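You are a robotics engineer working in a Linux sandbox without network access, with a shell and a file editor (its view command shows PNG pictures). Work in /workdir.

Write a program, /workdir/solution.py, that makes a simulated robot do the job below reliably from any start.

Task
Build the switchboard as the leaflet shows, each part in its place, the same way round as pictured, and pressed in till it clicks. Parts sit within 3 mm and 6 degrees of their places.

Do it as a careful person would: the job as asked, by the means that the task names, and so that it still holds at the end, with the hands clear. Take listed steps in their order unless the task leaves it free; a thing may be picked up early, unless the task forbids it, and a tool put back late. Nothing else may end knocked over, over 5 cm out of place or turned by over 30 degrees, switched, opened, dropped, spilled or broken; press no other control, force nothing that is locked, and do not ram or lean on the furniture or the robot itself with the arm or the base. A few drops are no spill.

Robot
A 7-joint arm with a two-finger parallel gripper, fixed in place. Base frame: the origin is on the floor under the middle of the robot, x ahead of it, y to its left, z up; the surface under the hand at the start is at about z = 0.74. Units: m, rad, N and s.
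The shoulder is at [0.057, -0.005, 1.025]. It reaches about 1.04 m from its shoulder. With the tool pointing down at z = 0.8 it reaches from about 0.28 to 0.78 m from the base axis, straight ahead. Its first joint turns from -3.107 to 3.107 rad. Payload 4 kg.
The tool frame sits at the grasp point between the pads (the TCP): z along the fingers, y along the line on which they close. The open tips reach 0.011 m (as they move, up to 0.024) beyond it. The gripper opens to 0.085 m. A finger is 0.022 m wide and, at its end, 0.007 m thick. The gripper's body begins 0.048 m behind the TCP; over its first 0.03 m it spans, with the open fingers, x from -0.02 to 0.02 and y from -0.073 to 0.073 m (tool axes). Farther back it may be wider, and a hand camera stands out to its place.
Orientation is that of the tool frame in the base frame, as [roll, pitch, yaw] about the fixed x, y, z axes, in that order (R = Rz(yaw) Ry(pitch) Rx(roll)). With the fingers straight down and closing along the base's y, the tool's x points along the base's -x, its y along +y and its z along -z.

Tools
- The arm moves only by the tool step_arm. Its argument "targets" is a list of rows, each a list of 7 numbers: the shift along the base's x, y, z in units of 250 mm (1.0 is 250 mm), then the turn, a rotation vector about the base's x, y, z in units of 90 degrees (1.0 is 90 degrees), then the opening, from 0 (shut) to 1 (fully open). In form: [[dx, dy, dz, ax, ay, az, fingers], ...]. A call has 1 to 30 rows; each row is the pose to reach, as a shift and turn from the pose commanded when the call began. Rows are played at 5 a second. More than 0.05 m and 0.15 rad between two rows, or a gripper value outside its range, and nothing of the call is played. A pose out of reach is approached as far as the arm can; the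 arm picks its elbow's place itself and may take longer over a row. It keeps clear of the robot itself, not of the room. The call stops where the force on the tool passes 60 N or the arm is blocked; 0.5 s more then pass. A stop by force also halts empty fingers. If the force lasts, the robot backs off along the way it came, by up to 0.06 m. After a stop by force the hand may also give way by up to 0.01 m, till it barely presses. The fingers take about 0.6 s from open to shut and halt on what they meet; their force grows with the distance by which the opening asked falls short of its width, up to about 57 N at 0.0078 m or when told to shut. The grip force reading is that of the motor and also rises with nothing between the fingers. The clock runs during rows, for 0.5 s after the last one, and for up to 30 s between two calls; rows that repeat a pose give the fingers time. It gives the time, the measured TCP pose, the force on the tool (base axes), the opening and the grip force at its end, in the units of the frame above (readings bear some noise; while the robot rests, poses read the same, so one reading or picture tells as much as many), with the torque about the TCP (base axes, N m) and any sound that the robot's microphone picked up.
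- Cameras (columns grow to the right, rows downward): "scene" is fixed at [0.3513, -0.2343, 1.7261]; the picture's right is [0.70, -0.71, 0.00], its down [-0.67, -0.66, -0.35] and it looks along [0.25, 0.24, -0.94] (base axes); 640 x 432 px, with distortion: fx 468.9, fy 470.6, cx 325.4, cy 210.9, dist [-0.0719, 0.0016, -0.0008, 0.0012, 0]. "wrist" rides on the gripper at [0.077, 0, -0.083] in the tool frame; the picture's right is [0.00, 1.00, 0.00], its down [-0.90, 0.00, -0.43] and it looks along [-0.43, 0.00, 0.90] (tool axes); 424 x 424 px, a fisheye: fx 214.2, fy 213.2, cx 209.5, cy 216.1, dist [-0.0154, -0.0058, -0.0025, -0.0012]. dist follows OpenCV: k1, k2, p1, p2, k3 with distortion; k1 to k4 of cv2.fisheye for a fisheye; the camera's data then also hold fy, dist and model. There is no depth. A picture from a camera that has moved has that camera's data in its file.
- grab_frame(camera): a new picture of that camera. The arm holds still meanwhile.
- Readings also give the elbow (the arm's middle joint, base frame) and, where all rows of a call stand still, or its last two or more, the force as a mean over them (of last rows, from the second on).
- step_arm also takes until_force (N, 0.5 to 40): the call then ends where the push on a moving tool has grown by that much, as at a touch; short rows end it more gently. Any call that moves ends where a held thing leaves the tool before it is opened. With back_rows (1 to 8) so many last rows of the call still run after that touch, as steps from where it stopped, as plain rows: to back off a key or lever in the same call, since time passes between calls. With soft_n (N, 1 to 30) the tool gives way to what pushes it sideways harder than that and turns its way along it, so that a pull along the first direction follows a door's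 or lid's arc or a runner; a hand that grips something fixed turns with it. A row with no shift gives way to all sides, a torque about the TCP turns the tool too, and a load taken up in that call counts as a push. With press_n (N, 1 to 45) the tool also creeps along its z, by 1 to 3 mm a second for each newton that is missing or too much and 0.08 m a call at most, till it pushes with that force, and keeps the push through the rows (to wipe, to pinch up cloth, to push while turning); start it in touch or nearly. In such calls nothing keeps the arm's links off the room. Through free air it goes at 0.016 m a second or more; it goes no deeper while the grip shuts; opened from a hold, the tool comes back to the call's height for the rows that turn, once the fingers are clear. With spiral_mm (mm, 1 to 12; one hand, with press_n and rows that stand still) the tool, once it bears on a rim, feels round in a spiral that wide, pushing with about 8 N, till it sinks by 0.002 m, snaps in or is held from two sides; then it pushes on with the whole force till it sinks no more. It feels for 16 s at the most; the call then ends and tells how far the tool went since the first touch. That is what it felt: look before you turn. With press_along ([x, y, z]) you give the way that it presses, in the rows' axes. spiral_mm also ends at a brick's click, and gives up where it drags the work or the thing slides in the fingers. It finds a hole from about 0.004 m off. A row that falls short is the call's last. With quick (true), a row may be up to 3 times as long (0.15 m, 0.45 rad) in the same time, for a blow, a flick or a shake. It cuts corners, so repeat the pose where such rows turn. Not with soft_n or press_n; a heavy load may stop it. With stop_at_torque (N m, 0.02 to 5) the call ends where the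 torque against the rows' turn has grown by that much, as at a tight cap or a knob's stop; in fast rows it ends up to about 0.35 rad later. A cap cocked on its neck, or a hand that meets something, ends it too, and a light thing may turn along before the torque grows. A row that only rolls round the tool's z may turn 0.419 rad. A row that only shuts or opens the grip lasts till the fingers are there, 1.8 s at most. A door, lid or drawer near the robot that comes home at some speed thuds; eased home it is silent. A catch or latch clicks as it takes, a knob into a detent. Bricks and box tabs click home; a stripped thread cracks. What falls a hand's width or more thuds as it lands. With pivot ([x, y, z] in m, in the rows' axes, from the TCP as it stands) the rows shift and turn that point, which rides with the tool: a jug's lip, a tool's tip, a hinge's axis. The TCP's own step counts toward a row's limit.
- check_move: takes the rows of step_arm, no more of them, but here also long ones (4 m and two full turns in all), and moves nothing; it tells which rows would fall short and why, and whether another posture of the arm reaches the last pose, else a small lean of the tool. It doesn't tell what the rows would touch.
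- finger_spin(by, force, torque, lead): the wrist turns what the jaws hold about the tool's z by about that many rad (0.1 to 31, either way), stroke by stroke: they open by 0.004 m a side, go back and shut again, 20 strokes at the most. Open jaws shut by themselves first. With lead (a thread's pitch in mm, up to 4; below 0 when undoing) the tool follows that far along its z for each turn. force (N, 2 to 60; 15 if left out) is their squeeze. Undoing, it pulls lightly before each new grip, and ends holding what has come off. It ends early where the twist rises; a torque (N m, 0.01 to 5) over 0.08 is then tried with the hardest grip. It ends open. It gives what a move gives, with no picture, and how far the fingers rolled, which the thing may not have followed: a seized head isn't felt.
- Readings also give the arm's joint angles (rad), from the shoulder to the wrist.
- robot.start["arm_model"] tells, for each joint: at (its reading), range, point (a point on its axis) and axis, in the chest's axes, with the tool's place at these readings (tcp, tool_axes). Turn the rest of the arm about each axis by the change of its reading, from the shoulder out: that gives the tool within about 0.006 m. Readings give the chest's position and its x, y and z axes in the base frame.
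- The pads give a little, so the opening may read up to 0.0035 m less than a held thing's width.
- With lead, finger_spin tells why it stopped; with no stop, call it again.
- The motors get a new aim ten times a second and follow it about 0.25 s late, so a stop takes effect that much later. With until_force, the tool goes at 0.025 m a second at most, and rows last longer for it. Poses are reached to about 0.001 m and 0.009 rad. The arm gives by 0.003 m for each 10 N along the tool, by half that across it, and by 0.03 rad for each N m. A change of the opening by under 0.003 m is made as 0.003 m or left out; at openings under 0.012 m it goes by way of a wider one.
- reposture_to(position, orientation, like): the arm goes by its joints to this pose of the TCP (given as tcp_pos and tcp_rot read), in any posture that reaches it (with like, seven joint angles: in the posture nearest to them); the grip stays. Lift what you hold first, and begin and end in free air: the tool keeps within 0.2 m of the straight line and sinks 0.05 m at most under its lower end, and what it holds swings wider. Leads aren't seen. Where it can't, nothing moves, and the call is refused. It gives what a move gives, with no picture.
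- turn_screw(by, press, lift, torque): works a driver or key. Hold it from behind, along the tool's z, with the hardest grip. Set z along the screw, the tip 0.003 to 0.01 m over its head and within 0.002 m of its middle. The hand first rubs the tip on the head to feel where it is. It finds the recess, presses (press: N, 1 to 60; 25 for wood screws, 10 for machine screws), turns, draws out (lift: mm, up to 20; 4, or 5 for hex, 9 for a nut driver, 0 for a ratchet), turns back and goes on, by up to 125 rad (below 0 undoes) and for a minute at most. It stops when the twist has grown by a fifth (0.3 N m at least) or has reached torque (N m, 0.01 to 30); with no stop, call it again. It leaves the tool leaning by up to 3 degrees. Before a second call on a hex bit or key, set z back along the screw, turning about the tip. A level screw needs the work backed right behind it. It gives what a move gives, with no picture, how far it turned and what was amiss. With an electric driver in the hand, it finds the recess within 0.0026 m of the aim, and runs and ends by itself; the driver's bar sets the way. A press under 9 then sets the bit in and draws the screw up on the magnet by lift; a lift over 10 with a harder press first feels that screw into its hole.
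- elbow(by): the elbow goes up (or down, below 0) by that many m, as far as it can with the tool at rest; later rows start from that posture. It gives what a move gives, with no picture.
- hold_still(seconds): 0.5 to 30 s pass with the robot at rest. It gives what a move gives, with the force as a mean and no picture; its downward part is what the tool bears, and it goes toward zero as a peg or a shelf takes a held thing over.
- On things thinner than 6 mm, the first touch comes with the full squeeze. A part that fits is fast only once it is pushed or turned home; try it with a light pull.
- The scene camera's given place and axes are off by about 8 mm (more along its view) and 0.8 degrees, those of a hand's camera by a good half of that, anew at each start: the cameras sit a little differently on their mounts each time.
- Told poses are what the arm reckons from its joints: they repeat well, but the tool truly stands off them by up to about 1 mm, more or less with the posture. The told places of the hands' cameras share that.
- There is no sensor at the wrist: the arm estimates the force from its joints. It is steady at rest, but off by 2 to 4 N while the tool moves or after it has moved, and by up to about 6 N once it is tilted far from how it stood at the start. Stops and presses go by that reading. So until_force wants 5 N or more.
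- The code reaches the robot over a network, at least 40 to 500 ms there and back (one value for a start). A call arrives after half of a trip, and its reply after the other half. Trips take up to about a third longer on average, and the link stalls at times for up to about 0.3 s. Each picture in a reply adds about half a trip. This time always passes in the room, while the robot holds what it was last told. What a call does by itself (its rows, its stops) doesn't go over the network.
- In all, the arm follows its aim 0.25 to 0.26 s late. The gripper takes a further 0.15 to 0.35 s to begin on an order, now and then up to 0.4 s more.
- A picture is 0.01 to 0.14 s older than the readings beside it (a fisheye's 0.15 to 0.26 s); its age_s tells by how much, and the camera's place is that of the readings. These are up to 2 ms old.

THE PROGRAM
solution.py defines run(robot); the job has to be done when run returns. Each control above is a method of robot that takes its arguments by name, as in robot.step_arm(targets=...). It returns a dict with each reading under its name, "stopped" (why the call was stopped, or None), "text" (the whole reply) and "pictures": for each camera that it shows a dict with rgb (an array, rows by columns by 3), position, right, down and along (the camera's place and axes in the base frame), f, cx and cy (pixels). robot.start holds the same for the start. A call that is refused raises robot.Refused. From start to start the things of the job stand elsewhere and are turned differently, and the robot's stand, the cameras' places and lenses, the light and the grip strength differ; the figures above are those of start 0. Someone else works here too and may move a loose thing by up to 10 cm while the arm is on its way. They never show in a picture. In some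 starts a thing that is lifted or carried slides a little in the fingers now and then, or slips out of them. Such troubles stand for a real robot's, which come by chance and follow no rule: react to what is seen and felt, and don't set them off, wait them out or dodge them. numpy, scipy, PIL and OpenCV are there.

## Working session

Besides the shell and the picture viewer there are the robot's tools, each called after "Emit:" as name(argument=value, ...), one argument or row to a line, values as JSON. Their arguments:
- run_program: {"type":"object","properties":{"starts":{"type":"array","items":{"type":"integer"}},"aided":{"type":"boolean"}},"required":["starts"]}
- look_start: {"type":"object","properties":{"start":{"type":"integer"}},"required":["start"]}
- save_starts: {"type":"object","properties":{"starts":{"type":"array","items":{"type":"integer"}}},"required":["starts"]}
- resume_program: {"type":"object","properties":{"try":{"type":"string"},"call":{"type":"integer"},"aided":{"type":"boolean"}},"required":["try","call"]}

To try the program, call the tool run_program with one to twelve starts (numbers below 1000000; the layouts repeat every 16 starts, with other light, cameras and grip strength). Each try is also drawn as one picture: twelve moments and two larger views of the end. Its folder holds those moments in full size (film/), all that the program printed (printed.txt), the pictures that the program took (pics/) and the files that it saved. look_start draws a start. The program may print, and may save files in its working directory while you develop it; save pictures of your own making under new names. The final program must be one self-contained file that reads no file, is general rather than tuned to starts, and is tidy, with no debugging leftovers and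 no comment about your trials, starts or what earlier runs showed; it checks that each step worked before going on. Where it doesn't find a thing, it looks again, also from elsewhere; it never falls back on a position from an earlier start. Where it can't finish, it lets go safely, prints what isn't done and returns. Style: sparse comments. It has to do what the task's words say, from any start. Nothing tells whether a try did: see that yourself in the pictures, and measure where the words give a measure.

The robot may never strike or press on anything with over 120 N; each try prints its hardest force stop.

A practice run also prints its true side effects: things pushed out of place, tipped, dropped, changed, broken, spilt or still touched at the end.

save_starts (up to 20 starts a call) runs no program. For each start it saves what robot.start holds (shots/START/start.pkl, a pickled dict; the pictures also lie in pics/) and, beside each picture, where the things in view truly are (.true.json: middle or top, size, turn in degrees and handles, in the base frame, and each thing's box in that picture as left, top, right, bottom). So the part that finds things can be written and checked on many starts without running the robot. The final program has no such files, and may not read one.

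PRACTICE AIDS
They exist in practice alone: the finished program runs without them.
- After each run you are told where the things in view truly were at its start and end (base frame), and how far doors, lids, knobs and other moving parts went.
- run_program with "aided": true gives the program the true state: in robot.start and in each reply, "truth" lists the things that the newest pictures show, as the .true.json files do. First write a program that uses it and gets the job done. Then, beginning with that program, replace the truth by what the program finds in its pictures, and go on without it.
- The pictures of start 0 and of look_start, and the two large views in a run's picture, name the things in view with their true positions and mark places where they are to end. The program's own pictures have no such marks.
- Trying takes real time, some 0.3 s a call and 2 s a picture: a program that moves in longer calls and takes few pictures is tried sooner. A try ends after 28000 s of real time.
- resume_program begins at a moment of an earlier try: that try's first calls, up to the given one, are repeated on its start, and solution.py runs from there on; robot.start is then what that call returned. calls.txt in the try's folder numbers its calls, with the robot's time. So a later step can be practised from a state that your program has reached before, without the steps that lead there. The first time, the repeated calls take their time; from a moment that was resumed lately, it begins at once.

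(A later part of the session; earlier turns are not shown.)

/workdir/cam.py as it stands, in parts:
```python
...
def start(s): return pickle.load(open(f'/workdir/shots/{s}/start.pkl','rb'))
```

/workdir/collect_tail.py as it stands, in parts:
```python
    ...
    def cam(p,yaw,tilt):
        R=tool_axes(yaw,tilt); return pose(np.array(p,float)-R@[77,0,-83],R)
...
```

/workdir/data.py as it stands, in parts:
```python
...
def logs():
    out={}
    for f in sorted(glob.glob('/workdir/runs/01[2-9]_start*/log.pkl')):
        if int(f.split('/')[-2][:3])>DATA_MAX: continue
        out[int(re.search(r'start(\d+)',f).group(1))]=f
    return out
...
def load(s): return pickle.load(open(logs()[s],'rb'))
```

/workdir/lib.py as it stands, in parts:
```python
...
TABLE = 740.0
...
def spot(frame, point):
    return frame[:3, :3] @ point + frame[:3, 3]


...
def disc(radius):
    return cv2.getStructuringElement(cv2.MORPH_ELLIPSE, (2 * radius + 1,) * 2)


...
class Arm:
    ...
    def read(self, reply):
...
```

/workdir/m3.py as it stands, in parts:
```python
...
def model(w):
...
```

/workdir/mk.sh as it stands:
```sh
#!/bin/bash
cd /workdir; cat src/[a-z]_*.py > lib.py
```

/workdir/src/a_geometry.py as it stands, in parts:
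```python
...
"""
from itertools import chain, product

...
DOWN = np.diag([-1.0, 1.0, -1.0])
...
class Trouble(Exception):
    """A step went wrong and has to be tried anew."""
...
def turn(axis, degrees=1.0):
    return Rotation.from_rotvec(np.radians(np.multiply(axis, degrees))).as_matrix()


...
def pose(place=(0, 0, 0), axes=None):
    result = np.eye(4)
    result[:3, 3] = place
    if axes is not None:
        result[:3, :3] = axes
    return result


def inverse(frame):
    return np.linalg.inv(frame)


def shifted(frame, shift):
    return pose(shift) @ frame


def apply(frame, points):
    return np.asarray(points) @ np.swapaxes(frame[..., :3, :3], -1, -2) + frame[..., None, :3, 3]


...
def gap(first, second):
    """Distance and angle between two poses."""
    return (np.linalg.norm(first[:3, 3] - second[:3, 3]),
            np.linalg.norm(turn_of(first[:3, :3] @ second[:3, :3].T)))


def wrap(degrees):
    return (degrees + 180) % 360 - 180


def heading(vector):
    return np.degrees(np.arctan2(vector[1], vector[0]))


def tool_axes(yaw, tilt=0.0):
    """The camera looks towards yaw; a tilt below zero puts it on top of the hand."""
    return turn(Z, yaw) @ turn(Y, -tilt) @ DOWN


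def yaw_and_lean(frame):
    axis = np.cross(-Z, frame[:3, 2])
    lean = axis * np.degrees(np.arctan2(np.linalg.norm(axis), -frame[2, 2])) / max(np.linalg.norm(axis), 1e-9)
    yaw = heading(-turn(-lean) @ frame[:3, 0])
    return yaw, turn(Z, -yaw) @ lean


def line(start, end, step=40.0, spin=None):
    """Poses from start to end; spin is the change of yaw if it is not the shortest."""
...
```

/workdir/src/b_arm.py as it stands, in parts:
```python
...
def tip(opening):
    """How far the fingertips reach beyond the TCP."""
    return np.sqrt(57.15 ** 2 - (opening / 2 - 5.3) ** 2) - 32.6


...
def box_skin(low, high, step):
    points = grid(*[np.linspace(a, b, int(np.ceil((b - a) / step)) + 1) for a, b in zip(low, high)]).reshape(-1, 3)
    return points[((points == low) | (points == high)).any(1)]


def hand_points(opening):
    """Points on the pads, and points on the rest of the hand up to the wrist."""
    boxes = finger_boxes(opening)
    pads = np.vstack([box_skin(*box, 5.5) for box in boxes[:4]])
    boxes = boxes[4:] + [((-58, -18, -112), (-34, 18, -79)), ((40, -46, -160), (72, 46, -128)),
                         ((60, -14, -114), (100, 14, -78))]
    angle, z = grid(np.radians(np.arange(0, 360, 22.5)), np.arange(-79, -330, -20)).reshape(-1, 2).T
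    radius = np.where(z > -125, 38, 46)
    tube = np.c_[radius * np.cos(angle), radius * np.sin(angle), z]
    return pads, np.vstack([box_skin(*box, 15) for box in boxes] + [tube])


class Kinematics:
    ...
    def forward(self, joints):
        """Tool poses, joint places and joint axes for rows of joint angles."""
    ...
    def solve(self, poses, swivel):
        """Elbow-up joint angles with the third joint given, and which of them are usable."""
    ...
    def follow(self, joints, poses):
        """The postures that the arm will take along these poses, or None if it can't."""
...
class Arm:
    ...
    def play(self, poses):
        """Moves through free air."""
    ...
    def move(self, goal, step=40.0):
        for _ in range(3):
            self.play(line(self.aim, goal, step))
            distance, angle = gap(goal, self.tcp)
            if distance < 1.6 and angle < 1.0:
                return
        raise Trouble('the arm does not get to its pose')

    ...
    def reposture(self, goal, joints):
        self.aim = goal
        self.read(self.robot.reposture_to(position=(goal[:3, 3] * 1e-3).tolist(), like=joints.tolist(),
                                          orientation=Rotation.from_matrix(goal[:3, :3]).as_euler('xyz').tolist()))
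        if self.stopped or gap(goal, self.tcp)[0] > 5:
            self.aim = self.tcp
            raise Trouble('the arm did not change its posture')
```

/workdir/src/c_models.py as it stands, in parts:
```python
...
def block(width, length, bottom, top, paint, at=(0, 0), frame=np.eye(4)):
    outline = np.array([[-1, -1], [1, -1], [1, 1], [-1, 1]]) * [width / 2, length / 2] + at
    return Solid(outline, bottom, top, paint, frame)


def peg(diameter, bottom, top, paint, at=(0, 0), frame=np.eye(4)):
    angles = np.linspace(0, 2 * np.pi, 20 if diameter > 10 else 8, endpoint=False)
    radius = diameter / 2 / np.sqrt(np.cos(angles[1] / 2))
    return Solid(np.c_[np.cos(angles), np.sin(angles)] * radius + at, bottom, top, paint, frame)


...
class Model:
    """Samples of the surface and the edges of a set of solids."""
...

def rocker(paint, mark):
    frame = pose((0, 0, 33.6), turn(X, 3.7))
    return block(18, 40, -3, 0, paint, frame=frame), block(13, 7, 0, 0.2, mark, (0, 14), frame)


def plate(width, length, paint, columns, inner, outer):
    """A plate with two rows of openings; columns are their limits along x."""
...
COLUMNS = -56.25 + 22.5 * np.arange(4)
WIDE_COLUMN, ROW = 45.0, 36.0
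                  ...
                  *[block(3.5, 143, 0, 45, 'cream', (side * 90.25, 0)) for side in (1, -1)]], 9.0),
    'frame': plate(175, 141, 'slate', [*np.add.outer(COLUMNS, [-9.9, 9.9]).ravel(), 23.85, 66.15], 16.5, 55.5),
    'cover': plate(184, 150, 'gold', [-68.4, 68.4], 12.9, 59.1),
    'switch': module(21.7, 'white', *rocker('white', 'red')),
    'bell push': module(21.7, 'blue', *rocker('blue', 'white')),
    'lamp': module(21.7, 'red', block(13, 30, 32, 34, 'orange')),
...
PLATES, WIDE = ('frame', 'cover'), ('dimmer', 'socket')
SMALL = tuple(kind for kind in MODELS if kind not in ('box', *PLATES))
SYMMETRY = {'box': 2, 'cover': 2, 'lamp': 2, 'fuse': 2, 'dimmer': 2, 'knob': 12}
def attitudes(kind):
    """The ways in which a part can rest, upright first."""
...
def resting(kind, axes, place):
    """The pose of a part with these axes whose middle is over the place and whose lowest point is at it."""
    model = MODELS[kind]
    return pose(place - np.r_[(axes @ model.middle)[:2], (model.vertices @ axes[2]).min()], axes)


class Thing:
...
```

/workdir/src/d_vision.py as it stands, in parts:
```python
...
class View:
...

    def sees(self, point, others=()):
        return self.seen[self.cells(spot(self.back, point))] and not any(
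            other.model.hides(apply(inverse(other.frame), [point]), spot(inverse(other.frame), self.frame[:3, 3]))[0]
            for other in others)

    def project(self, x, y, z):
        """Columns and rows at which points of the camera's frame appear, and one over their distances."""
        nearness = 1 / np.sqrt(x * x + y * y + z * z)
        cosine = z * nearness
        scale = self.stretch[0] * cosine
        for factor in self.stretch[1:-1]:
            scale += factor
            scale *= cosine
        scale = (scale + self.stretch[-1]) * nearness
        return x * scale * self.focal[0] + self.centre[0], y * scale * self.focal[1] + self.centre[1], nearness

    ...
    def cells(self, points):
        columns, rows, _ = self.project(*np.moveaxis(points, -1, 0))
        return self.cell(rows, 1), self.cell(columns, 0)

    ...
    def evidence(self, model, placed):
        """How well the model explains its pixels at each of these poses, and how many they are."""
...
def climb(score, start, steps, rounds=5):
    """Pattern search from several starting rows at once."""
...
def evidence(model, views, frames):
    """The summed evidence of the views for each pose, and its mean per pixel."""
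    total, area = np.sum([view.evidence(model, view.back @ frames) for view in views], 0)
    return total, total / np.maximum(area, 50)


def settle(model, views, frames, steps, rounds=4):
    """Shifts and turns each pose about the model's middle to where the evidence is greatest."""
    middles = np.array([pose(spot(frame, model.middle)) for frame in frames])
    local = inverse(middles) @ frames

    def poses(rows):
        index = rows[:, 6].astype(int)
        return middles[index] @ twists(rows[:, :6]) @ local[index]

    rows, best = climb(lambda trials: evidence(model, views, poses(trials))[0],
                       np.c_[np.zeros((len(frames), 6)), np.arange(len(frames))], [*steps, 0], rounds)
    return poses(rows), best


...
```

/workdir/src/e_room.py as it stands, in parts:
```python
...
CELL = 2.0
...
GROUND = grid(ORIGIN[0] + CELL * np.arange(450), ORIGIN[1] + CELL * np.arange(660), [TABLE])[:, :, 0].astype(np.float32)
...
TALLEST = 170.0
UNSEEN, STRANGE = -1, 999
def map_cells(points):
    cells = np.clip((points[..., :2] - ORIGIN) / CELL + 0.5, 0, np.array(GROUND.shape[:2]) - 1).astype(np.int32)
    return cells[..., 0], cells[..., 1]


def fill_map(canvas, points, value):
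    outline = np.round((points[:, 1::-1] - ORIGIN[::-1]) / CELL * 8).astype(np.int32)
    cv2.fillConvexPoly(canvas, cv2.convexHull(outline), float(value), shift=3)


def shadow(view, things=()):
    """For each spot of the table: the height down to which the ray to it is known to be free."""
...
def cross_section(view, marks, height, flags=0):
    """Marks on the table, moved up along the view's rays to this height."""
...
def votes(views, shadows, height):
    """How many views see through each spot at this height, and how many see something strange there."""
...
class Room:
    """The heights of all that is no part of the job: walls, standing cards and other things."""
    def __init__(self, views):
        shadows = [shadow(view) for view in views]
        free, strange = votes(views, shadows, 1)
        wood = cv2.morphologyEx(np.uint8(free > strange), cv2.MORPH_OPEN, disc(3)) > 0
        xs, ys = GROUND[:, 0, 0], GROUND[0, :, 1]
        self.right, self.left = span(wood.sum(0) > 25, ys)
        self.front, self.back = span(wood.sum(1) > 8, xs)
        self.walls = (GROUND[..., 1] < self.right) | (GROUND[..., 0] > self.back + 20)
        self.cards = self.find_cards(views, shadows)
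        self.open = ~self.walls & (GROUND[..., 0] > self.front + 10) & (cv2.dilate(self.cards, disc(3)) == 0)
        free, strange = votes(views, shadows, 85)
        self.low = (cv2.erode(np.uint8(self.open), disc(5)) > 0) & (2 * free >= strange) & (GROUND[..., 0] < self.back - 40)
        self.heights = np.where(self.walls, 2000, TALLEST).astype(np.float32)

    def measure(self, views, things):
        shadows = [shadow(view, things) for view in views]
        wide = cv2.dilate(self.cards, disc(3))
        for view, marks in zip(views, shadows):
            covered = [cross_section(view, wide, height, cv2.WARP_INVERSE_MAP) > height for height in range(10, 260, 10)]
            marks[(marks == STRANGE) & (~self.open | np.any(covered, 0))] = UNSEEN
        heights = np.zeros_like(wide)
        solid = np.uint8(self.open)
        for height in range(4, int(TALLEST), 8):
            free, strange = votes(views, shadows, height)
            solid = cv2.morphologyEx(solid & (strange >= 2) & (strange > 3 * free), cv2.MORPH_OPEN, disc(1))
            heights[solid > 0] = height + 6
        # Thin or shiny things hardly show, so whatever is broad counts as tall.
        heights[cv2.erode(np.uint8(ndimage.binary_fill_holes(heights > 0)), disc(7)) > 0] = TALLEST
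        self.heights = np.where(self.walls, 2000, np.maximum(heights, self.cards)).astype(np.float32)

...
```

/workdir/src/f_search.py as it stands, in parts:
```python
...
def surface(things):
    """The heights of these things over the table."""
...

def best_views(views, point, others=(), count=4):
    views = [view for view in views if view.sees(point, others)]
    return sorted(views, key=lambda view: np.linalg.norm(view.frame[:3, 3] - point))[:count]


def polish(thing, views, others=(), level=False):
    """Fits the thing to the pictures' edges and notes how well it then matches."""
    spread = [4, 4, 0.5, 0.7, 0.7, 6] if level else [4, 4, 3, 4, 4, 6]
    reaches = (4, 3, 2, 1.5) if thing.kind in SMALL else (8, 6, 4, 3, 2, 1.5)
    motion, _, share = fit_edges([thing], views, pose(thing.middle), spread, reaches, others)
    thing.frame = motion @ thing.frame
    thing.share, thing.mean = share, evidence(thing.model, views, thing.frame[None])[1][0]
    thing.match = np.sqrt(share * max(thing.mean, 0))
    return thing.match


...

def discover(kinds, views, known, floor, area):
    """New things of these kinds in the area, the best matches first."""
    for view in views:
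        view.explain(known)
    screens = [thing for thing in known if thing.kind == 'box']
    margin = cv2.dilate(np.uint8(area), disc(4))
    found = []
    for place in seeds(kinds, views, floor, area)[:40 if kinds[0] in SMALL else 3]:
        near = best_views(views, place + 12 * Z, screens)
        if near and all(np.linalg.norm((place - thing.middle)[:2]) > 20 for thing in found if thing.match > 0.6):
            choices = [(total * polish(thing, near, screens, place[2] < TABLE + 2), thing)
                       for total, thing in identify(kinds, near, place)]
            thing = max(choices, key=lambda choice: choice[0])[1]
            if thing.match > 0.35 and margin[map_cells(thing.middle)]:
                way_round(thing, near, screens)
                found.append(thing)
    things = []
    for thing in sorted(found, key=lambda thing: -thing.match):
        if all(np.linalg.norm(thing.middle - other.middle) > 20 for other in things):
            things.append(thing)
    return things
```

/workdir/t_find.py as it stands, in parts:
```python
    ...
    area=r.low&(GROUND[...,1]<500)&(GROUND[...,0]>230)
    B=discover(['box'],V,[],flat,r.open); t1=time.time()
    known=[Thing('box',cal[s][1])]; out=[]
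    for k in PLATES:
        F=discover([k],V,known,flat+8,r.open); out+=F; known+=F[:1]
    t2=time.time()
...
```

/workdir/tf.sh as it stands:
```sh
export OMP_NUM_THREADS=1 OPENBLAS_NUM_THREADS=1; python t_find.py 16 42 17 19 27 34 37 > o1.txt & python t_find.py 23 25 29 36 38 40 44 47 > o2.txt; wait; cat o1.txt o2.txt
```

View /workdir/v/a.png

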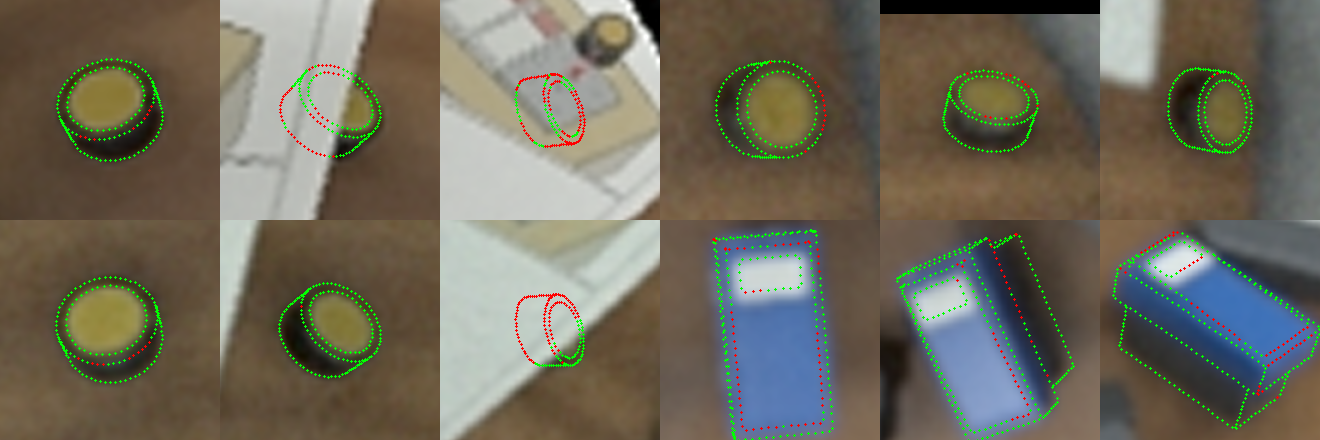

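```bash
cd /workdir && python - <<'E'
s=open('/workdir/src/c_models.py').read()
s=s.replace("def rocker(paint, mark):","def rocker(paint, mark, length):").replace("block(13, 7, 0, 0.2, mark, (0, 14), frame)","block(14, length, 0, 0.2, mark, (0, 18 - length / 2), frame)").replace("rocker('white', 'red')","rocker('white', 'red', 8)").replace("rocker('blue', 'white')","rocker('blue', 'white', 9)")
open('/workdir/src/c_models.py','w').write(s)
s=open('/workdir/src/d_vision.py').read()
a=s.index("    def sees("); b=s.index("    def project")
s=s[:a]+s[b:]
s=s.replace('''    rows, best = climb(lambda trials: evidence(model, views, poses(trials))[0],
                       np.c_[np.zeros((len(frames), 6)), np.arange(len(frames))], [*steps, 0], rounds)
''','''    def score(rows):
        return evidence(model, views, poses(rows))[0] - 1e6 * (np.linalg.norm(rows[:, :3], axis=1) > 3.5 * steps[0])

    rows, best = climb(score, np.c_[np.zeros((len(frames), 6)), np.arange(len(frames))], [*steps, 0], rounds)
''')
open('/workdir/src/d_vision.py','w').write(s)
s=open('/workdir/src/e_room.py').read()
a=s.index("        free, strange = votes(views, shadows, 85)"); b=s.index("        solid = np.uint8(self.open)")
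s=s[:a]+'''        free, strange = votes(views, self.own_shadows(views, shadows), 85)
        self.low = (cv2.erode(np.uint8(self.open), disc(3)) > 0) & (2 * free >= strange)
        self.heights = np.where(self.walls, 2000, TALLEST).astype(np.float32)

    def own_shadows(self, views, shadows):
        """The shadows without those of the cards and the walls."""
        wide = cv2.dilate(self.cards, disc(3))
        for view, marks in zip(views, shadows):
            covered = [cross_section(view, wide, height, cv2.WARP_INVERSE_MAP) > height for height in range(10, 260, 10)]
            marks[(marks == STRANGE) & (~self.open | np.any(covered, 0))] = UNSEEN
        return shadows

    def measure(self, views, things):
        shadows = self.own_shadows(views, [shadow(view, things) for view in views])
        heights = np.zeros_like(self.cards)
'''+s[b:]
s=s.replace("self.open = ~self.walls & (GROUND[..., 0] > self.front + 10) & (cv2.dilate(self.cards, disc(3)) == 0)","self.open = ~self.walls & (np.abs(GROUND[..., 0] - 590) < 360) & (cv2.dilate(self.cards, disc(3)) == 0)\n        self.open &= (GROUND[..., 0] > self.front + 10) & (GROUND[..., 0] < self.back - 20)")
open('/workdir/src/e_room.py','w').write(s)
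s=open('/workdir/src/f_search.py').read()
a=s.index("def best_views"); b=s.index("def polish")
s=s[:a]+'''def in_sight(eye, point, screen):
    """Whether the heights of the screen leave the line of sight free."""
    ray = point + np.outer(np.arange(20, 300, 6), (eye - point) / np.linalg.norm(eye - point))
    ray = ray[ray[:, 2] < eye[2]]
    return (screen[map_cells(ray)] < ray[:, 2] - TABLE).all()


def best_views(views, point, screen, count=4):
    views = [view for view in views if view.seen[view.cells(spot(view.back, point))]
             and in_sight(view.frame[:3, 3], point, screen)]
    return sorted(views, key=lambda view: np.linalg.norm(view.frame[:3, 3] - point))[:count]


'''+s[b:]
s=s.replace("def discover(kinds, views, known, floor, area):","def discover(kinds, views, known, room, floor, area):")
s=s.replace("    margin = cv2","    screen = np.maximum(cv2.dilate(room.cards, disc(5)), surface(known))\n    margin = cv2").replace("best_views(views, place + 12 * Z, screens)","best_views(views, place + 12 * Z, screen)")
open('/workdir/src/f_search.py','w').write(s)
s=open('/workdir/t_find.py').read()
s=s.replace("V,[],flat","V,[],r,flat").replace("V,known,flat","V,known,r,flat")
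open('/workdir/t_find.py','w').write(s)
E
./mk.sh; bash tf.sh | cut -c1-200
```

```text
16 t 3 1 11 box [(0.88, 0)] 91 81 87 85 85 80 80 80 77 77 71 71 64 MISS []
42 t 2 2 11 box [(0.91, 1)] 91 82 90 87 86 82 82 [dimmer [709 175] 72/92 tilt 1 yaw -140 ~fan dimmer module 1 0 130.0] 81 80 77 75 71 MISS [('fan dimmer module', [0.711, 0.175, 0.761])]
17 t 1 1 10 box [(0.87, 0)] 82 82 82 81 78 77 77 76 75 73 72 72 69 [socket [582 444] 32/69 tilt 0 yaw -89] MISS []
19 t 1 1 10 box [(0.93, 0)] 94 93 90 88 88 86 86 86 84 82 82 75 68 MISS []
27 t 1 1 10 box [(0.93, 0)] 93 80 92 90 88 86 86 85 83 83 81 81 75 MISS []
34 t 1 1 10 box [(0.79, 4)] 87 78 81 81 80 80 77 74 74 73 71 67 56 MISS []
37 t 1 1 10 box [(0.83, 0)] 85 80 78 74 73 73 72 69 65 64 64 60 58 MISS []
23 t 2 1 15 box [(0.88, 0)] 91 73 85 83 83 82 77 77 75 75 71 58 58 [socket [582 444] 30/69 tilt 0 yaw -89] [socket [525 443] 22/67 tilt 0 yaw -180] MISS []
25 t 2 1 10 box [(0.91, 0)] 92 85 88 87 86 85 83 83 81 81 78 72 70 MISS []
29 t 1 1 9 box [(0.93, 0)] 91 91 87 84 84 82 81 81 80 80 79 73 71 [socket [583 444] 36/68 tilt 1 yaw -90] [dimmer [505 504] 30/63 tilt 0 yaw 180] MISS []
36 t 1 1 10 box [(0.9, 0)] 87 87 84 82 82 81 78 77 76 75 75 74 64 MISS []
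38 t 1 1 10 box [(0.9, 0)] 90 88 [dimmer [ 709 -244] 78/95 tilt 1 yaw 177 ~fan dimmer module 1 0 87.0] 84 82 81 79 78 78 78 77 76 73 [socket [582 444] 31/68 tilt 1 yaw -89] MISS [('fan dimmer module',
40 t 1 1 11 box [(0.92, 0)] 92 90 88 87 86 86 86 84 82 81 79 73 70 MISS []
44 t 1 1 10 box [(0.92, 1)] 86 87 90 89 85 85 83 82 82 82 80 78 76 MISS []
47 t 1 1 9 box [(0.9, 0)] 92 92 88 88 87 87 87 86 84 84 83 82 75 MISS []
```

```bash
cd /workdir && python - <<'E'
s=open('/workdir/src/e_room.py').read()
s=s.replace('''        self.heights = np.where(self.walls, 2000, TALLEST).astype(np.float32)
''','''        self.take(np.where(GROUND[..., 1] < self.right, 2000, TALLEST))

    def take(self, heights):
        self.heights = heights.astype(np.float32)
        self.around = cv2.dilate(self.heights, np.ones((61, 61), np.uint8)) + TABLE
''')
s=s.replace("self.heights = np.where(self.walls, 2000, np.maximum(heights, self.cards)).astype(np.float32)","self.take(np.where(self.walls, 2000, np.maximum(heights, self.cards)))")
open('/workdir/src/e_room.py','w').write(s)
s=open('/workdir/src/b_arm.py').read()
s=s.replace("def hand_points(opening):","@cache\ndef hand_points(opening):").replace("return pads, np.vstack([box_skin(*box, 15) for box in boxes] + [tube])","return np.float32(pads), np.float32(np.vstack([box_skin(*box, 15) for box in boxes] + [tube]))")
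s=s.replace("pads = np.vstack([box_skin(*box, 5.5) for box in boxes[:4]])","pads = np.vstack([box_skin(*box, 7.5) for box in boxes[:4]])")
open('/workdir/src/b_arm.py','w').write(s)
s=open('/workdir/src/a_geometry.py').read()
s=s.replace("from itertools","from functools import cache\nfrom itertools")
open('/workdir/src/a_geometry.py','w').write(s)
s=open('/workdir/src/c_models.py').read()
s=s.replace("    'frame': plate(","    'gland': Model([peg(17, 75, 90, 'orange', (-45, 18), pose(axes=turn(X, 90)))], 4.0),\n    'frame': plate(").replace("not in ('box', *PLATES)","not in ('box', 'gland', *PLATES)")
open('/workdir/src/c_models.py','w').write(s)
s=open('/workdir/src/d_vision.py').read()
s=s.replace("def settle(model, views, frames, steps, rounds=4):","def settle(model, views, frames, steps, rounds=4, axes=None):").replace("pose(spot(frame, model.middle)) for frame","pose(spot(frame, model.middle), axes) for frame")
open('/workdir/src/d_vision.py','w').write(s)
E
cat > src/g_routes.py <<'E'


# ---------------------------------------------------------------- getting about

def clearance(heights, poses, points):
    """How far the points stay over the heights at each pose of the tool."""
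    world = apply(np.float32(poses), np.float32(points))
    return (world[..., 2] - heights[map_cells(world)]).min(1)


class Obstacles:
    def __init__(self, room, things, target=None):
        self.room = room
        self.heights = np.maximum(room.heights, surface(things))
        if target is not None:
            under = np.zeros_like(self.heights)
            fill_map(under, apply(target.frame, target.model.vertices), target.top - TABLE + 10)
            self.heights[self.heights < under] = 0
        self.close = cv2.dilate(self.heights, disc(1)) + TABLE
        self.wide = cv2.dilate(self.heights, disc(4)) + TABLE

    def room_for_hand(self, poses, opening):
        pads, rest = hand_points(round(opening))
        return (clearance(self.close, poses, pads) > 1.5) & (clearance(self.wide, poses, rest) > 4)

    def room_to_pass(self, poses, opening, load):
        """Like room_for_hand, with wider margins away from both ends of the way."""
        pads, rest = hand_points(round(opening))
        pads = np.vstack([pads, load])
        middle = np.linalg.norm(poses[:, None, :3, 3] - poses[[0, -1], :3, 3], axis=2).min(1) > 30
        return (clearance(self.close, poses[1:], np.vstack([pads, rest])).min() > 1
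                and not (middle & (clearance(self.wide, poses, np.vstack([pads, rest])) < 8)).any())

    def room_for_arm(self, kinematics, joints):
        points = kinematics.forward(joints)[1]
        links = np.concatenate([np.linspace(points[:, a], points[:, b], 7, axis=1) for a, b in ((1, 3), (3, 5))], 1)
        return ((links[..., 2] - self.room.around[map_cells(links)]).min(1) > 55) & (np.hypot(*points[:, 5, :2].T) > 270)


def blend(start, goal, place, share, spin):
    (yaw, lean), last_lean = yaw_and_lean(start), yaw_and_lean(goal)[1]
    return pose(place, turn(Z, yaw + spin * share) @ turn(lean + (last_lean - lean) * share) @ DOWN)


class Pilot:
    """Finds ways for the hand through free air and takes them."""

    def __init__(self, arm):
        self.arm, self.kinematics = arm, arm.kinematics
        self.box = None

    def ways(self, start, goal, loaded):
        """Lists of corners with their shares of the turn, the cheapest first. A load keeps off the box."""
        first, last = start[:3, 3], goal[:3, 3]
        detours = [[], [(460, (first[1] + last[1]) / 2)]]
        if loaded:
            near, far = (spot(self.box, [135, y, 0])[:2] for y in (-120, 120))
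            detours += [[near], [far], [near, far], [far, near]]
        short = wrap(yaw_and_lean(goal)[0] - yaw_and_lean(start)[0])
        ways = []
        for rise, detour in product((0, 30, 70, 130, 200), detours):
            level = max(first[2], last[2], min(max(first[2], last[2]) + rise, 1060))
            ends = [np.r_[end[:2] * (1 - 0.4 * (level - end[2]) / 700 * (np.hypot(*end[:2]) > 700)), level] for end in (first, last)]
            places = np.array([first, ends[0], *[(*corner, level) for corner in detour], ends[1], last])
            lengths = np.linalg.norm(np.diff(places, axis=0), axis=1)
            cost = lengths.sum() + rise
            if loaded:
                local = apply(inverse(self.box), np.linspace(places[:-1], places[1:], 20).reshape(-1, 3))
                cost += 5 * lengths @ (np.abs(local[:, :2]) < [110, 95]).all(1).reshape(20, -1).mean(0)
            along = np.r_[0, np.cumsum(lengths[1:-1] + 1)]
            for spin in short, short - np.copysign(360, short):
                ways.append((cost + abs(spin), spin, places, np.r_[0, along / along[-1], 1]))
                for stop in range(1, len(places) - 1):
                    ways.append((cost + 1.5 * abs(spin) + 60, spin, np.insert(places, stop, places[stop], 0),
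                                 np.float64(np.arange(len(places) + 1) > stop)))
        return [way[1:] for way in sorted(ways, key=lambda way: way[0])]

    def route(self, start, joints, goal, obstacles, load, then):
        opening = self.arm.width if len(load) else self.arm.opening
        hopeless = {}
        for spin, places, shares in self.ways(start, goal, len(load) > 0):
            if hopeless.get(spin, 0) > 12:
                continue
            stops = [blend(start, goal, place, share, spin) for place, share in zip(places, shares)]
            legs = [(a, b, spin * change) for a, b, change in zip(stops, stops[1:], np.diff(shares)) if not np.allclose(a, b)]
            legs = legs or [(start, goal, 0)]
            dense = np.array([start, *chain(*[line(a, b, 18, change) for a, b, change in legs])])
            if obstacles.room_to_pass(dense, opening, load):
                rows = list(chain(*[[*line(a, b, 40, change), b] for a, b, change in legs]))
                postures = self.kinematics.follow(joints, rows + list(then))
                if postures is not None and obstacles.room_for_arm(self.kinematics, postures).all():
                    return rows
                hopeless[spin] = hopeless.get(spin, 0) + 1
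        return None

    def travel(self, goal, obstacles, load=np.zeros((0, 3)), then=()):
        """Goes to the goal in a posture from which the arm can go on through the further poses."""
        arm = self.arm
        tidy = len(load) or abs(arm.joints[2]) < 0.9
        rows = self.route(arm.aim, arm.joints, goal, obstacles, load, then) if tidy else None
        if rows is None:
            place = 470, np.clip(goal[1, 3] / 2, obstacles.room.right + 330, 200), 1010
            hub = pose(place, tool_axes(np.clip((yaw_and_lean(goal)[0] - heading(goal[:2, 3])) % 360, 50, 310) + heading(place)))
            for swivel in 0.0, 0.5, -0.5, 1.0:
                joints, usable = self.kinematics.solve(hub[None], swivel)
                rows = self.route(hub, joints[0], goal, obstacles, load, then) if usable[0] else None
                if rows is not None:
                    break
            upright = (pose(place, tool_axes(yaw)) for yaw in (yaw_and_lean(arm.aim)[0], 180))
            way_up = rows and next(filter(None, (self.route(arm.aim, arm.joints, top, obstacles, load, ()) for top in upright)), None)
            if not way_up:
                raise Trouble('no way there')
            arm.play(way_up)
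            arm.reposture(hub, joints[0])
        arm.play(rows)
        if gap(goal, arm.tcp)[0] > 1.6 or gap(goal, arm.tcp)[1] > 1:
            arm.move(goal)

    def effort(self, poses, obstacles):
        """How awkward each pose is for the arm; infinite where it is out of reach."""
        efforts = np.full(len(poses), np.inf)
        for swivel in 0.0, 0.5, -0.5:
            todo = np.nonzero(np.isinf(efforts))[0]
            if len(todo):
                joints, usable = self.kinematics.solve(poses[todo], swivel)
                usable &= obstacles.room_for_arm(self.kinematics, joints) & (np.abs(joints[:, [4, 6]]) < 2.85).all(1)
                strain = (4 * abs(swivel) + 6 * np.maximum(0.7 - joints[:, 3], 0) + 6 * np.maximum(0.5 - joints[:, 5], 0)
                          + 3 * np.maximum(np.abs(joints[:, [4, 6]]) - 2.2, 0).sum(1))
                efforts[todo[usable]] = strain[usable]
        return efforts
E
cat > src/h_grips.py <<'E'


# ---------------------------------------------------------------- choosing grips

class Grip:
    """A pose of the tool in a part's frame: the pads close across a point and reach a depth beyond it."""

    def __init__(self, point, across, approach, depth, width, spare, cost, fits):
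        self.tool = pose(np.add(point, (depth - tip(width)) * approach), np.c_[np.cross(across, approach), across, approach])
        self.width, self.opening, self.cost, self.fits = width, width + spare, cost, fits


@cache
def grips(kind):
    """All grips on a part; those with which it can be put in its place fit."""
    if kind in PLATES:
        width, depth, columns = (33.0, 3.0, [1]) if kind == 'frame' else (25.8, 0.5, [1, -1])
        return [Grip((WIDE_COLUMN * column, 0, 4), side * Y, -Z, depth, width, 13, 0, True) for column in columns for side in (1, -1)]
    if kind == 'knob':
        pinches = [((0, 0, 8), turn(Z, angle) @ Y, -Z, 24.0, 0) for angle in range(0, 180, 30)] + [((0, 0, 7.5), Z, X, 15.0, 2)]
        depths = 4, 1
    else:
        pinches = [((0, 0, 26), Y, -Z, 44.3, 0), ((0, 0, 26), X, -Z, 44.3 if kind in WIDE else 21.7, 1)]
        pinches += [((0, 0, 17), Z, X, 34.0, 2)] * (kind != 'dimmer')
        depths = 8, 5, 2.5, 0
    return [Grip(point, side * across, turn(across, angle) @ approach, depth, width, spare,
                 cost + 0.25 * max(5 - depth, 0) + (spare < 10) * 2, cost == 0 and angle == 0 and depth in (4, 5))
            for point, across, approach, width, cost in pinches for side in (1, -1)
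            for angle in range(0, 360, 10) for depth in depths for spare in (14, 7)]


def backed_off(grasp, share=1.0):
    """A pose on the way by which the hand comes to a grasp and leaves it."""
    up = Z - grasp[:3, 1] * grasp[..., 2, 1]
    return shifted(grasp, share * (45 * up - 25 * grasp[:3, 2]))


class Planner:
    """Chains grips and resting poses on a free spot of the table till a part can be put in its place."""

    def __init__(self, pilot):
        self.pilot = pilot
        self.failed = []

    def costs(self, kind, frame, obstacles, choice=None):
        """The cost of each grip on a part at this pose; infinite where the hand doesn't get there."""
        options = grips(kind)
        grasps = frame @ np.array([grip.tool for grip in options])
        lean = np.degrees(np.arccos(np.clip(-grasps[:, 2, 2], -1, 1)))
        costs = np.array([grip.cost for grip in options]) + (lean / 30) ** 2
        usable = (lean < 56) & (np.abs(grasps[:, 2, 1]) < 0.5) & (True if choice is None else choice)
        sizes = np.array([(grip.width, grip.opening) for grip in options])
        for share, column in (0, 0), (0, 1), (0.15, 1), (0.35, 1), (0.65, 1), (1, 1):
            for size in set(sizes[usable, column]):
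                group = np.nonzero(usable & (sizes[:, column] == size))[0]
                usable[group] = obstacles.room_for_hand(np.array([backed_off(grasp, share) for grasp in grasps[group]]), size)
        if usable.any():
            ends = np.vstack([grasps[usable], [backed_off(grasp) for grasp in grasps[usable]]])
            costs[usable] += self.pilot.effort(ends, obstacles).reshape(2, -1).max(0)
        for grasp in self.failed:
            costs += 6 * ((np.linalg.norm(grasps[:, :3, 3] - grasp[:3, 3], axis=1) < 15)
                          & (np.einsum('nab,ab->n', grasps[:, :3, :3], grasp[:3, :3]) > 2.9))
        return np.where(usable, costs, np.inf)

    def free_spot(self, obstacles):
        """A clear spot of the table before the box."""
        free = cv2.distanceTransform(np.uint8((obstacles.heights < 3) & obstacles.room.open), cv2.DIST_L2, 3) * CELL
        reach = np.hypot(GROUND[..., 0], GROUND[..., 1])
        merit = (np.minimum(free, 65) - 0.08 * np.linalg.norm(GROUND - spot(self.pilot.box, [0, -150, 0]), axis=2)
                 - np.maximum(400 - reach, 0) - np.maximum(reach - 620, 0))
        return GROUND[np.unravel_index(merit.argmax(), merit.shape)].astype(float)

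    def resting_poses(self, kind, obstacles):
        place = self.free_spot(obstacles)
        return [resting(kind, turn(Z, yaw) @ axes, place) for axes in attitudes(kind)[:3] for yaw in range(0, 360, 45)]

    def plan(self, thing, seat, obstacles):
        """The next grip, the pose to bring the part to, and whether that is its place; or None."""
        kind, options = thing.kind, grips(thing.kind)
        here = self.costs(kind, thing.frame, obstacles)
        if np.isinf(here).all():
            return None
        count = SYMMETRY.get(kind, 1)
        seats = [seat @ pose(axes=turn(Z, 360 * i / count)) for i in range(count)]
        bare = Obstacles(obstacles.room, [])
        fitting = np.array([grip.fits for grip in options])
        last = np.array([self.costs(kind, frame, bare, fitting) for frame in seats])
        # The camera sees most of the board from its sides, and keeps clear of things on the left from the right.
        last += [[1 - (frame @ grip.tool)[1, 0] ** 2 + 0.3 * (frame @ grip.tool)[1, 0] if grip.fits else 0 for grip in options]
                 for frame in seats]
        if np.isfinite(here + last).any():
            goal, best = np.unravel_index((here + last).argmin(), last.shape)
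            return options[best], seats[goal], True
        if kind in PLATES:
            return None
        rests = self.resting_poses(kind, obstacles)
        roomy = np.array([grip.opening - grip.width > 10 or np.isfinite(cost) for grip, cost in zip(options, here)])
        there = np.array([self.costs(kind, frame, obstacles, roomy) for frame in rests])
        onward = last.min(0)
        for _ in range(3):
            through = there + (there + onward).min(1)[:, None] + 10
            onward = np.minimum(onward, through.min(0))
        goal, best = np.unravel_index((here + through).argmin(), through.shape)
        return (options[best], rests[goal], False) if np.isfinite(here[best] + through[goal, best]) else None
E
./mk.sh
cat > t_plan.py <<'E'
from dev import *
import sys,cam
cal=pickle.load(open('cal.pkl','rb')); TH=pickle.load(open('things.pkl','rb'))
STEPS=[('frame',(0,0,37)),*[('switch',(x,ROW,25)) for x in COLUMNS],('dimmer',(45,ROW,25)),('bell push',(COLUMNS[2],-ROW,25)),('fuse',(COLUMNS[1],-ROW,25)),('lamp',(COLUMNS[0],-ROW,25)),('socket',(45,-ROW,25)),('switch',(COLUMNS[3],-ROW,25)),('cover',(0,0,45)),('knob',(45,ROW,57))]
class R: pass
def snap(t):
    if t.kind in SMALL:
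        A=attitudes(t.kind); i=np.argmax([a[2]@t.frame[2,:3] for a in A]); y=heading((t.frame[:3,:3]@A[i].T)[:,0]); t.frame=resting(t.kind,turn(Z,y)@A[i],np.r_[t.middle[:2],740])
for s in ([int(a) for a in sys.argv[1:]] or data.logs()):
    L,m,V=views(s,['far','near','calib','hub'],cal[s][0]); things=[Thing(*t) for t in TH[s]]
    for t in things: snap(t)
    room=Room(V); room.measure(V,things); del V
    rob=R(); rob.start=cam.start(s); arm=Arm(rob); pilot=Pilot(arm); pilot.box=things[0].frame; P=Planner(pilot)
    board=things[:1]; loose=things[1:]; msg=[]; t0=time.time()
    for kind,at in STEPS:
        seat=board[0].frame@pose(at); m=''
        for t in sorted([t for t in loose if t.kind==kind],key=lambda t:np.hypot(*t.middle[:2])):
            p0=t.middle
            for k in range(4):
                ob=Obstacles(room,board+[o for o in loose if o is not t],t); pl=P.plan(t,seat,ob)
                if pl is None: break
                g,goal,final=pl; G=t.frame@g.tool; y,l=yaw_and_lean(G)
                m+=f"{'xyz'[np.abs(g.tool[:3,1]).argmax()]}{np.linalg.norm(l):.0f}{'!' if g.opening-g.width<10 else ''}"+('>' if not final else f'@{yaw_and_lean(goal@g.tool)[0]:.0f}'); t.frame=goal
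                if final: break
            if pl: break
            m+=f'NONE{p0[:2].astype(int)}'
        loose.remove(t); t.frame=seat; board.append(t); msg.append(kind[:2]+':'+m)
    print(s,f'{time.time()-t0:.0f}s',' '.join(msg),flush=True)
E
export OMP_NUM_THREADS=1 OPENBLAS_NUM_THREADS=1; python t_plan.py 16 42 17 19 27 34 37 > o1.txt 2>&1 & python t_plan.py 23 25 29 36 38 40 44 47 > o2.txt 2>&1; wait; cat o1.txt o2.txt
```

```text
16 12s fr:y0@-90 sw:y4>y36>y0@90 sw:y14>y36>y0@90 sw:y4>y36>y0@90 sw:NONE[798 323]NONE[ 866 -222] di:y0@90 be:y0@90 fu:y0@90 la:y6>y36>y0@90 so:y0@90 sw:NONE[798 323] co:y4@90 kn:y10>y0@90
42 14s fr:y0@90 sw:NONE[624 315]y4>y36>y0@90 sw:NONE[624 315]y4>y36>y0@90 sw:NONE[624 315]y14>y36>y0@90 sw:NONE[624 315]NONE[ 899 -206] di:y0@90 be:y46>y0@90 fu:y36>y0@90 la:y34!>y36>y0@90 so:y0@-90 sw:NONE[624 315] co:y1@90 kn:y10>y0@90
17 17s fr:y2@-90 sw:y0@90 sw:z11>y46>y0@90 sw:y46>y0@90 sw:y16>y46>y0@90 di:y0@90 be:y36>y0@90 fu:y0@90 la:y4>y46>y0@90 so:y10>y0@90 sw:y24>y46>y0@90 co:y3@90 kn:y10>y0@90
19 15s fr:y4@-90 sw:y36>y0@90 sw:y0@90 sw:y36>y0@90 sw:z11>y46>y0@90 di:y0@90 be:z30>y36>y0@90 fu:y6>y46>y0@90 la:y4>y46>y0@90 so:y20>y0@90 sw:NONE[ 705 -420] co:y0@90 kn:NONE[ 890 -300]
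27 24s fr:y0@90 sw:y4>y36>y0@90 sw:y6>y36>y0@90 sw:y6>y36>y0@90 sw:NONE[759   7]y14>y36>y0@90 di:y0@90 be:y4>y36>y0@90 fu:y0@90 la:y14>y36>y0@90 so:y0@90 sw:y54>y4>y36>y0@90 co:y4@90 kn:x30>y0@90
34 23s fr:y5@-90 sw:NONE[664 126]y4>y36>y0@90 sw:NONE[664 126]z4>y36>y0@90 sw:NONE[664 126]y4>y36>y0@90 sw:NONE[664 126]y6>y36>y0@90 di:x30>y0@90 be:y0@90 fu:y4>y36>y0@90 la:y24>y36>y0@90 so:y0@90 sw:NONE[664 126] co:y0@90 kn:y0@90
37 20s fr:y5@-90 sw:y0@90 sw:y4>y36>y0@90 sw:z11>y36>y0@90 sw:x10>y0@90 di:y0@90 be:y0@90 fu:NONE[ 796 -191] la:y6>y36>y0@90 so:y0@90 sw:y34!>y4>y36>y0@90 co:y4@90 kn:x20>y0@90
23 20s fr:y3@-90 sw:y4>y46>y0@90 sw:y4>y46>y0@90 sw:y6>y46>y0@90 sw:z20>y36>y0@90 di:NONE[ 866 -313] be:y0@90 fu:y4>y46>y0@90 la:y6>y46>y0@90 so:y0@90 sw:z20>y46>y0@90 co:y0@90 kn:x20>x0@90
25 18s fr:y0@90 sw:y4>y36>y0@90 sw:y4>y36>y0@90 sw:y14>y36>y0@90 sw:y0@90 di:y0@90 be:z20>y36>y0@90 fu:y46>y0@90 la:z4>y36>y0@90 so:y20>y0@90 sw:y14>y36>y0@90 co:y5@90 kn:y0@90
29 11s fr:y5@90 sw:y36>y0@90 sw:y0@90 sw:y4>y46>y0@90 sw:y0@90 di:NONE[ 807 -407] be:y6>y46>y0@90 fu:y0@90 la:y4>y46>y0@90 so:y0@90 sw:y36!>y0@90 co:y3@90 kn:NONE[ 847 -312]
36 18s fr:y0@90 sw:NONE[673 207]y4>y46>y0@90 sw:NONE[673 207]y4>y46>y0@90 sw:NONE[673 207]y24>y46>y0@90 sw:NONE[673 207]NONE[ 876 -302] di:y10>y0@90 be:y0!@90 fu:z4>y46>y0@90 la:y4>y46>y0@90 so:y0@90 sw:NONE[673 207] co:y0@90 kn:y30>x0@90
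38 20s fr:y0@90 sw:y36>y0@90 sw:y4>y46>y0@90 sw:y4>y46>y0@90 sw:y46>y0@90 di:y0@90 be:y4>y46>y0@90 fu:y14>y46>y0@90 la:y4>y46>y0@90 so:y0@90 sw:NONE[ 884 -307] co:y0@90 kn:NONE[ 877 -373]
40 13s fr:y3@-90 sw:y6>y36>y0@90 sw:y0@90 sw:y14>y36>y0@90 sw:y34>y36>y0@90 di:y0@90 be:y0@90 fu:y0@90 la:y0@90 so:y0@90 sw:NONE[ 869 -215] co:y0@90 kn:x20>y0@90
44 31s fr:y3@90 sw:y4>y46>y0@90 sw:y36>y0@90 sw:y6>y46>y0@90 sw:y26>y46>y0@90 di:y0@90 be:y4>y46>y0@90 fu:y0@90 la:y6>y46>y0@90 so:x0>y0@90 sw:y24>y46>y0@90 co:y5@90 kn:x10>x0@90
47 14s fr:y0@90 sw:y6>y36>y0@90 sw:y14>y36>y0@90 sw:NONE[690 301]y14>y36>y0@90 sw:NONE[690 301]NONE[850 307] di:y0@90 be:y0@90 fu:y0@90 la:z11>y36>y0@90 so:y0@90 sw:NONE[690 301] co:y4@90 kn:x30>y0@90
```

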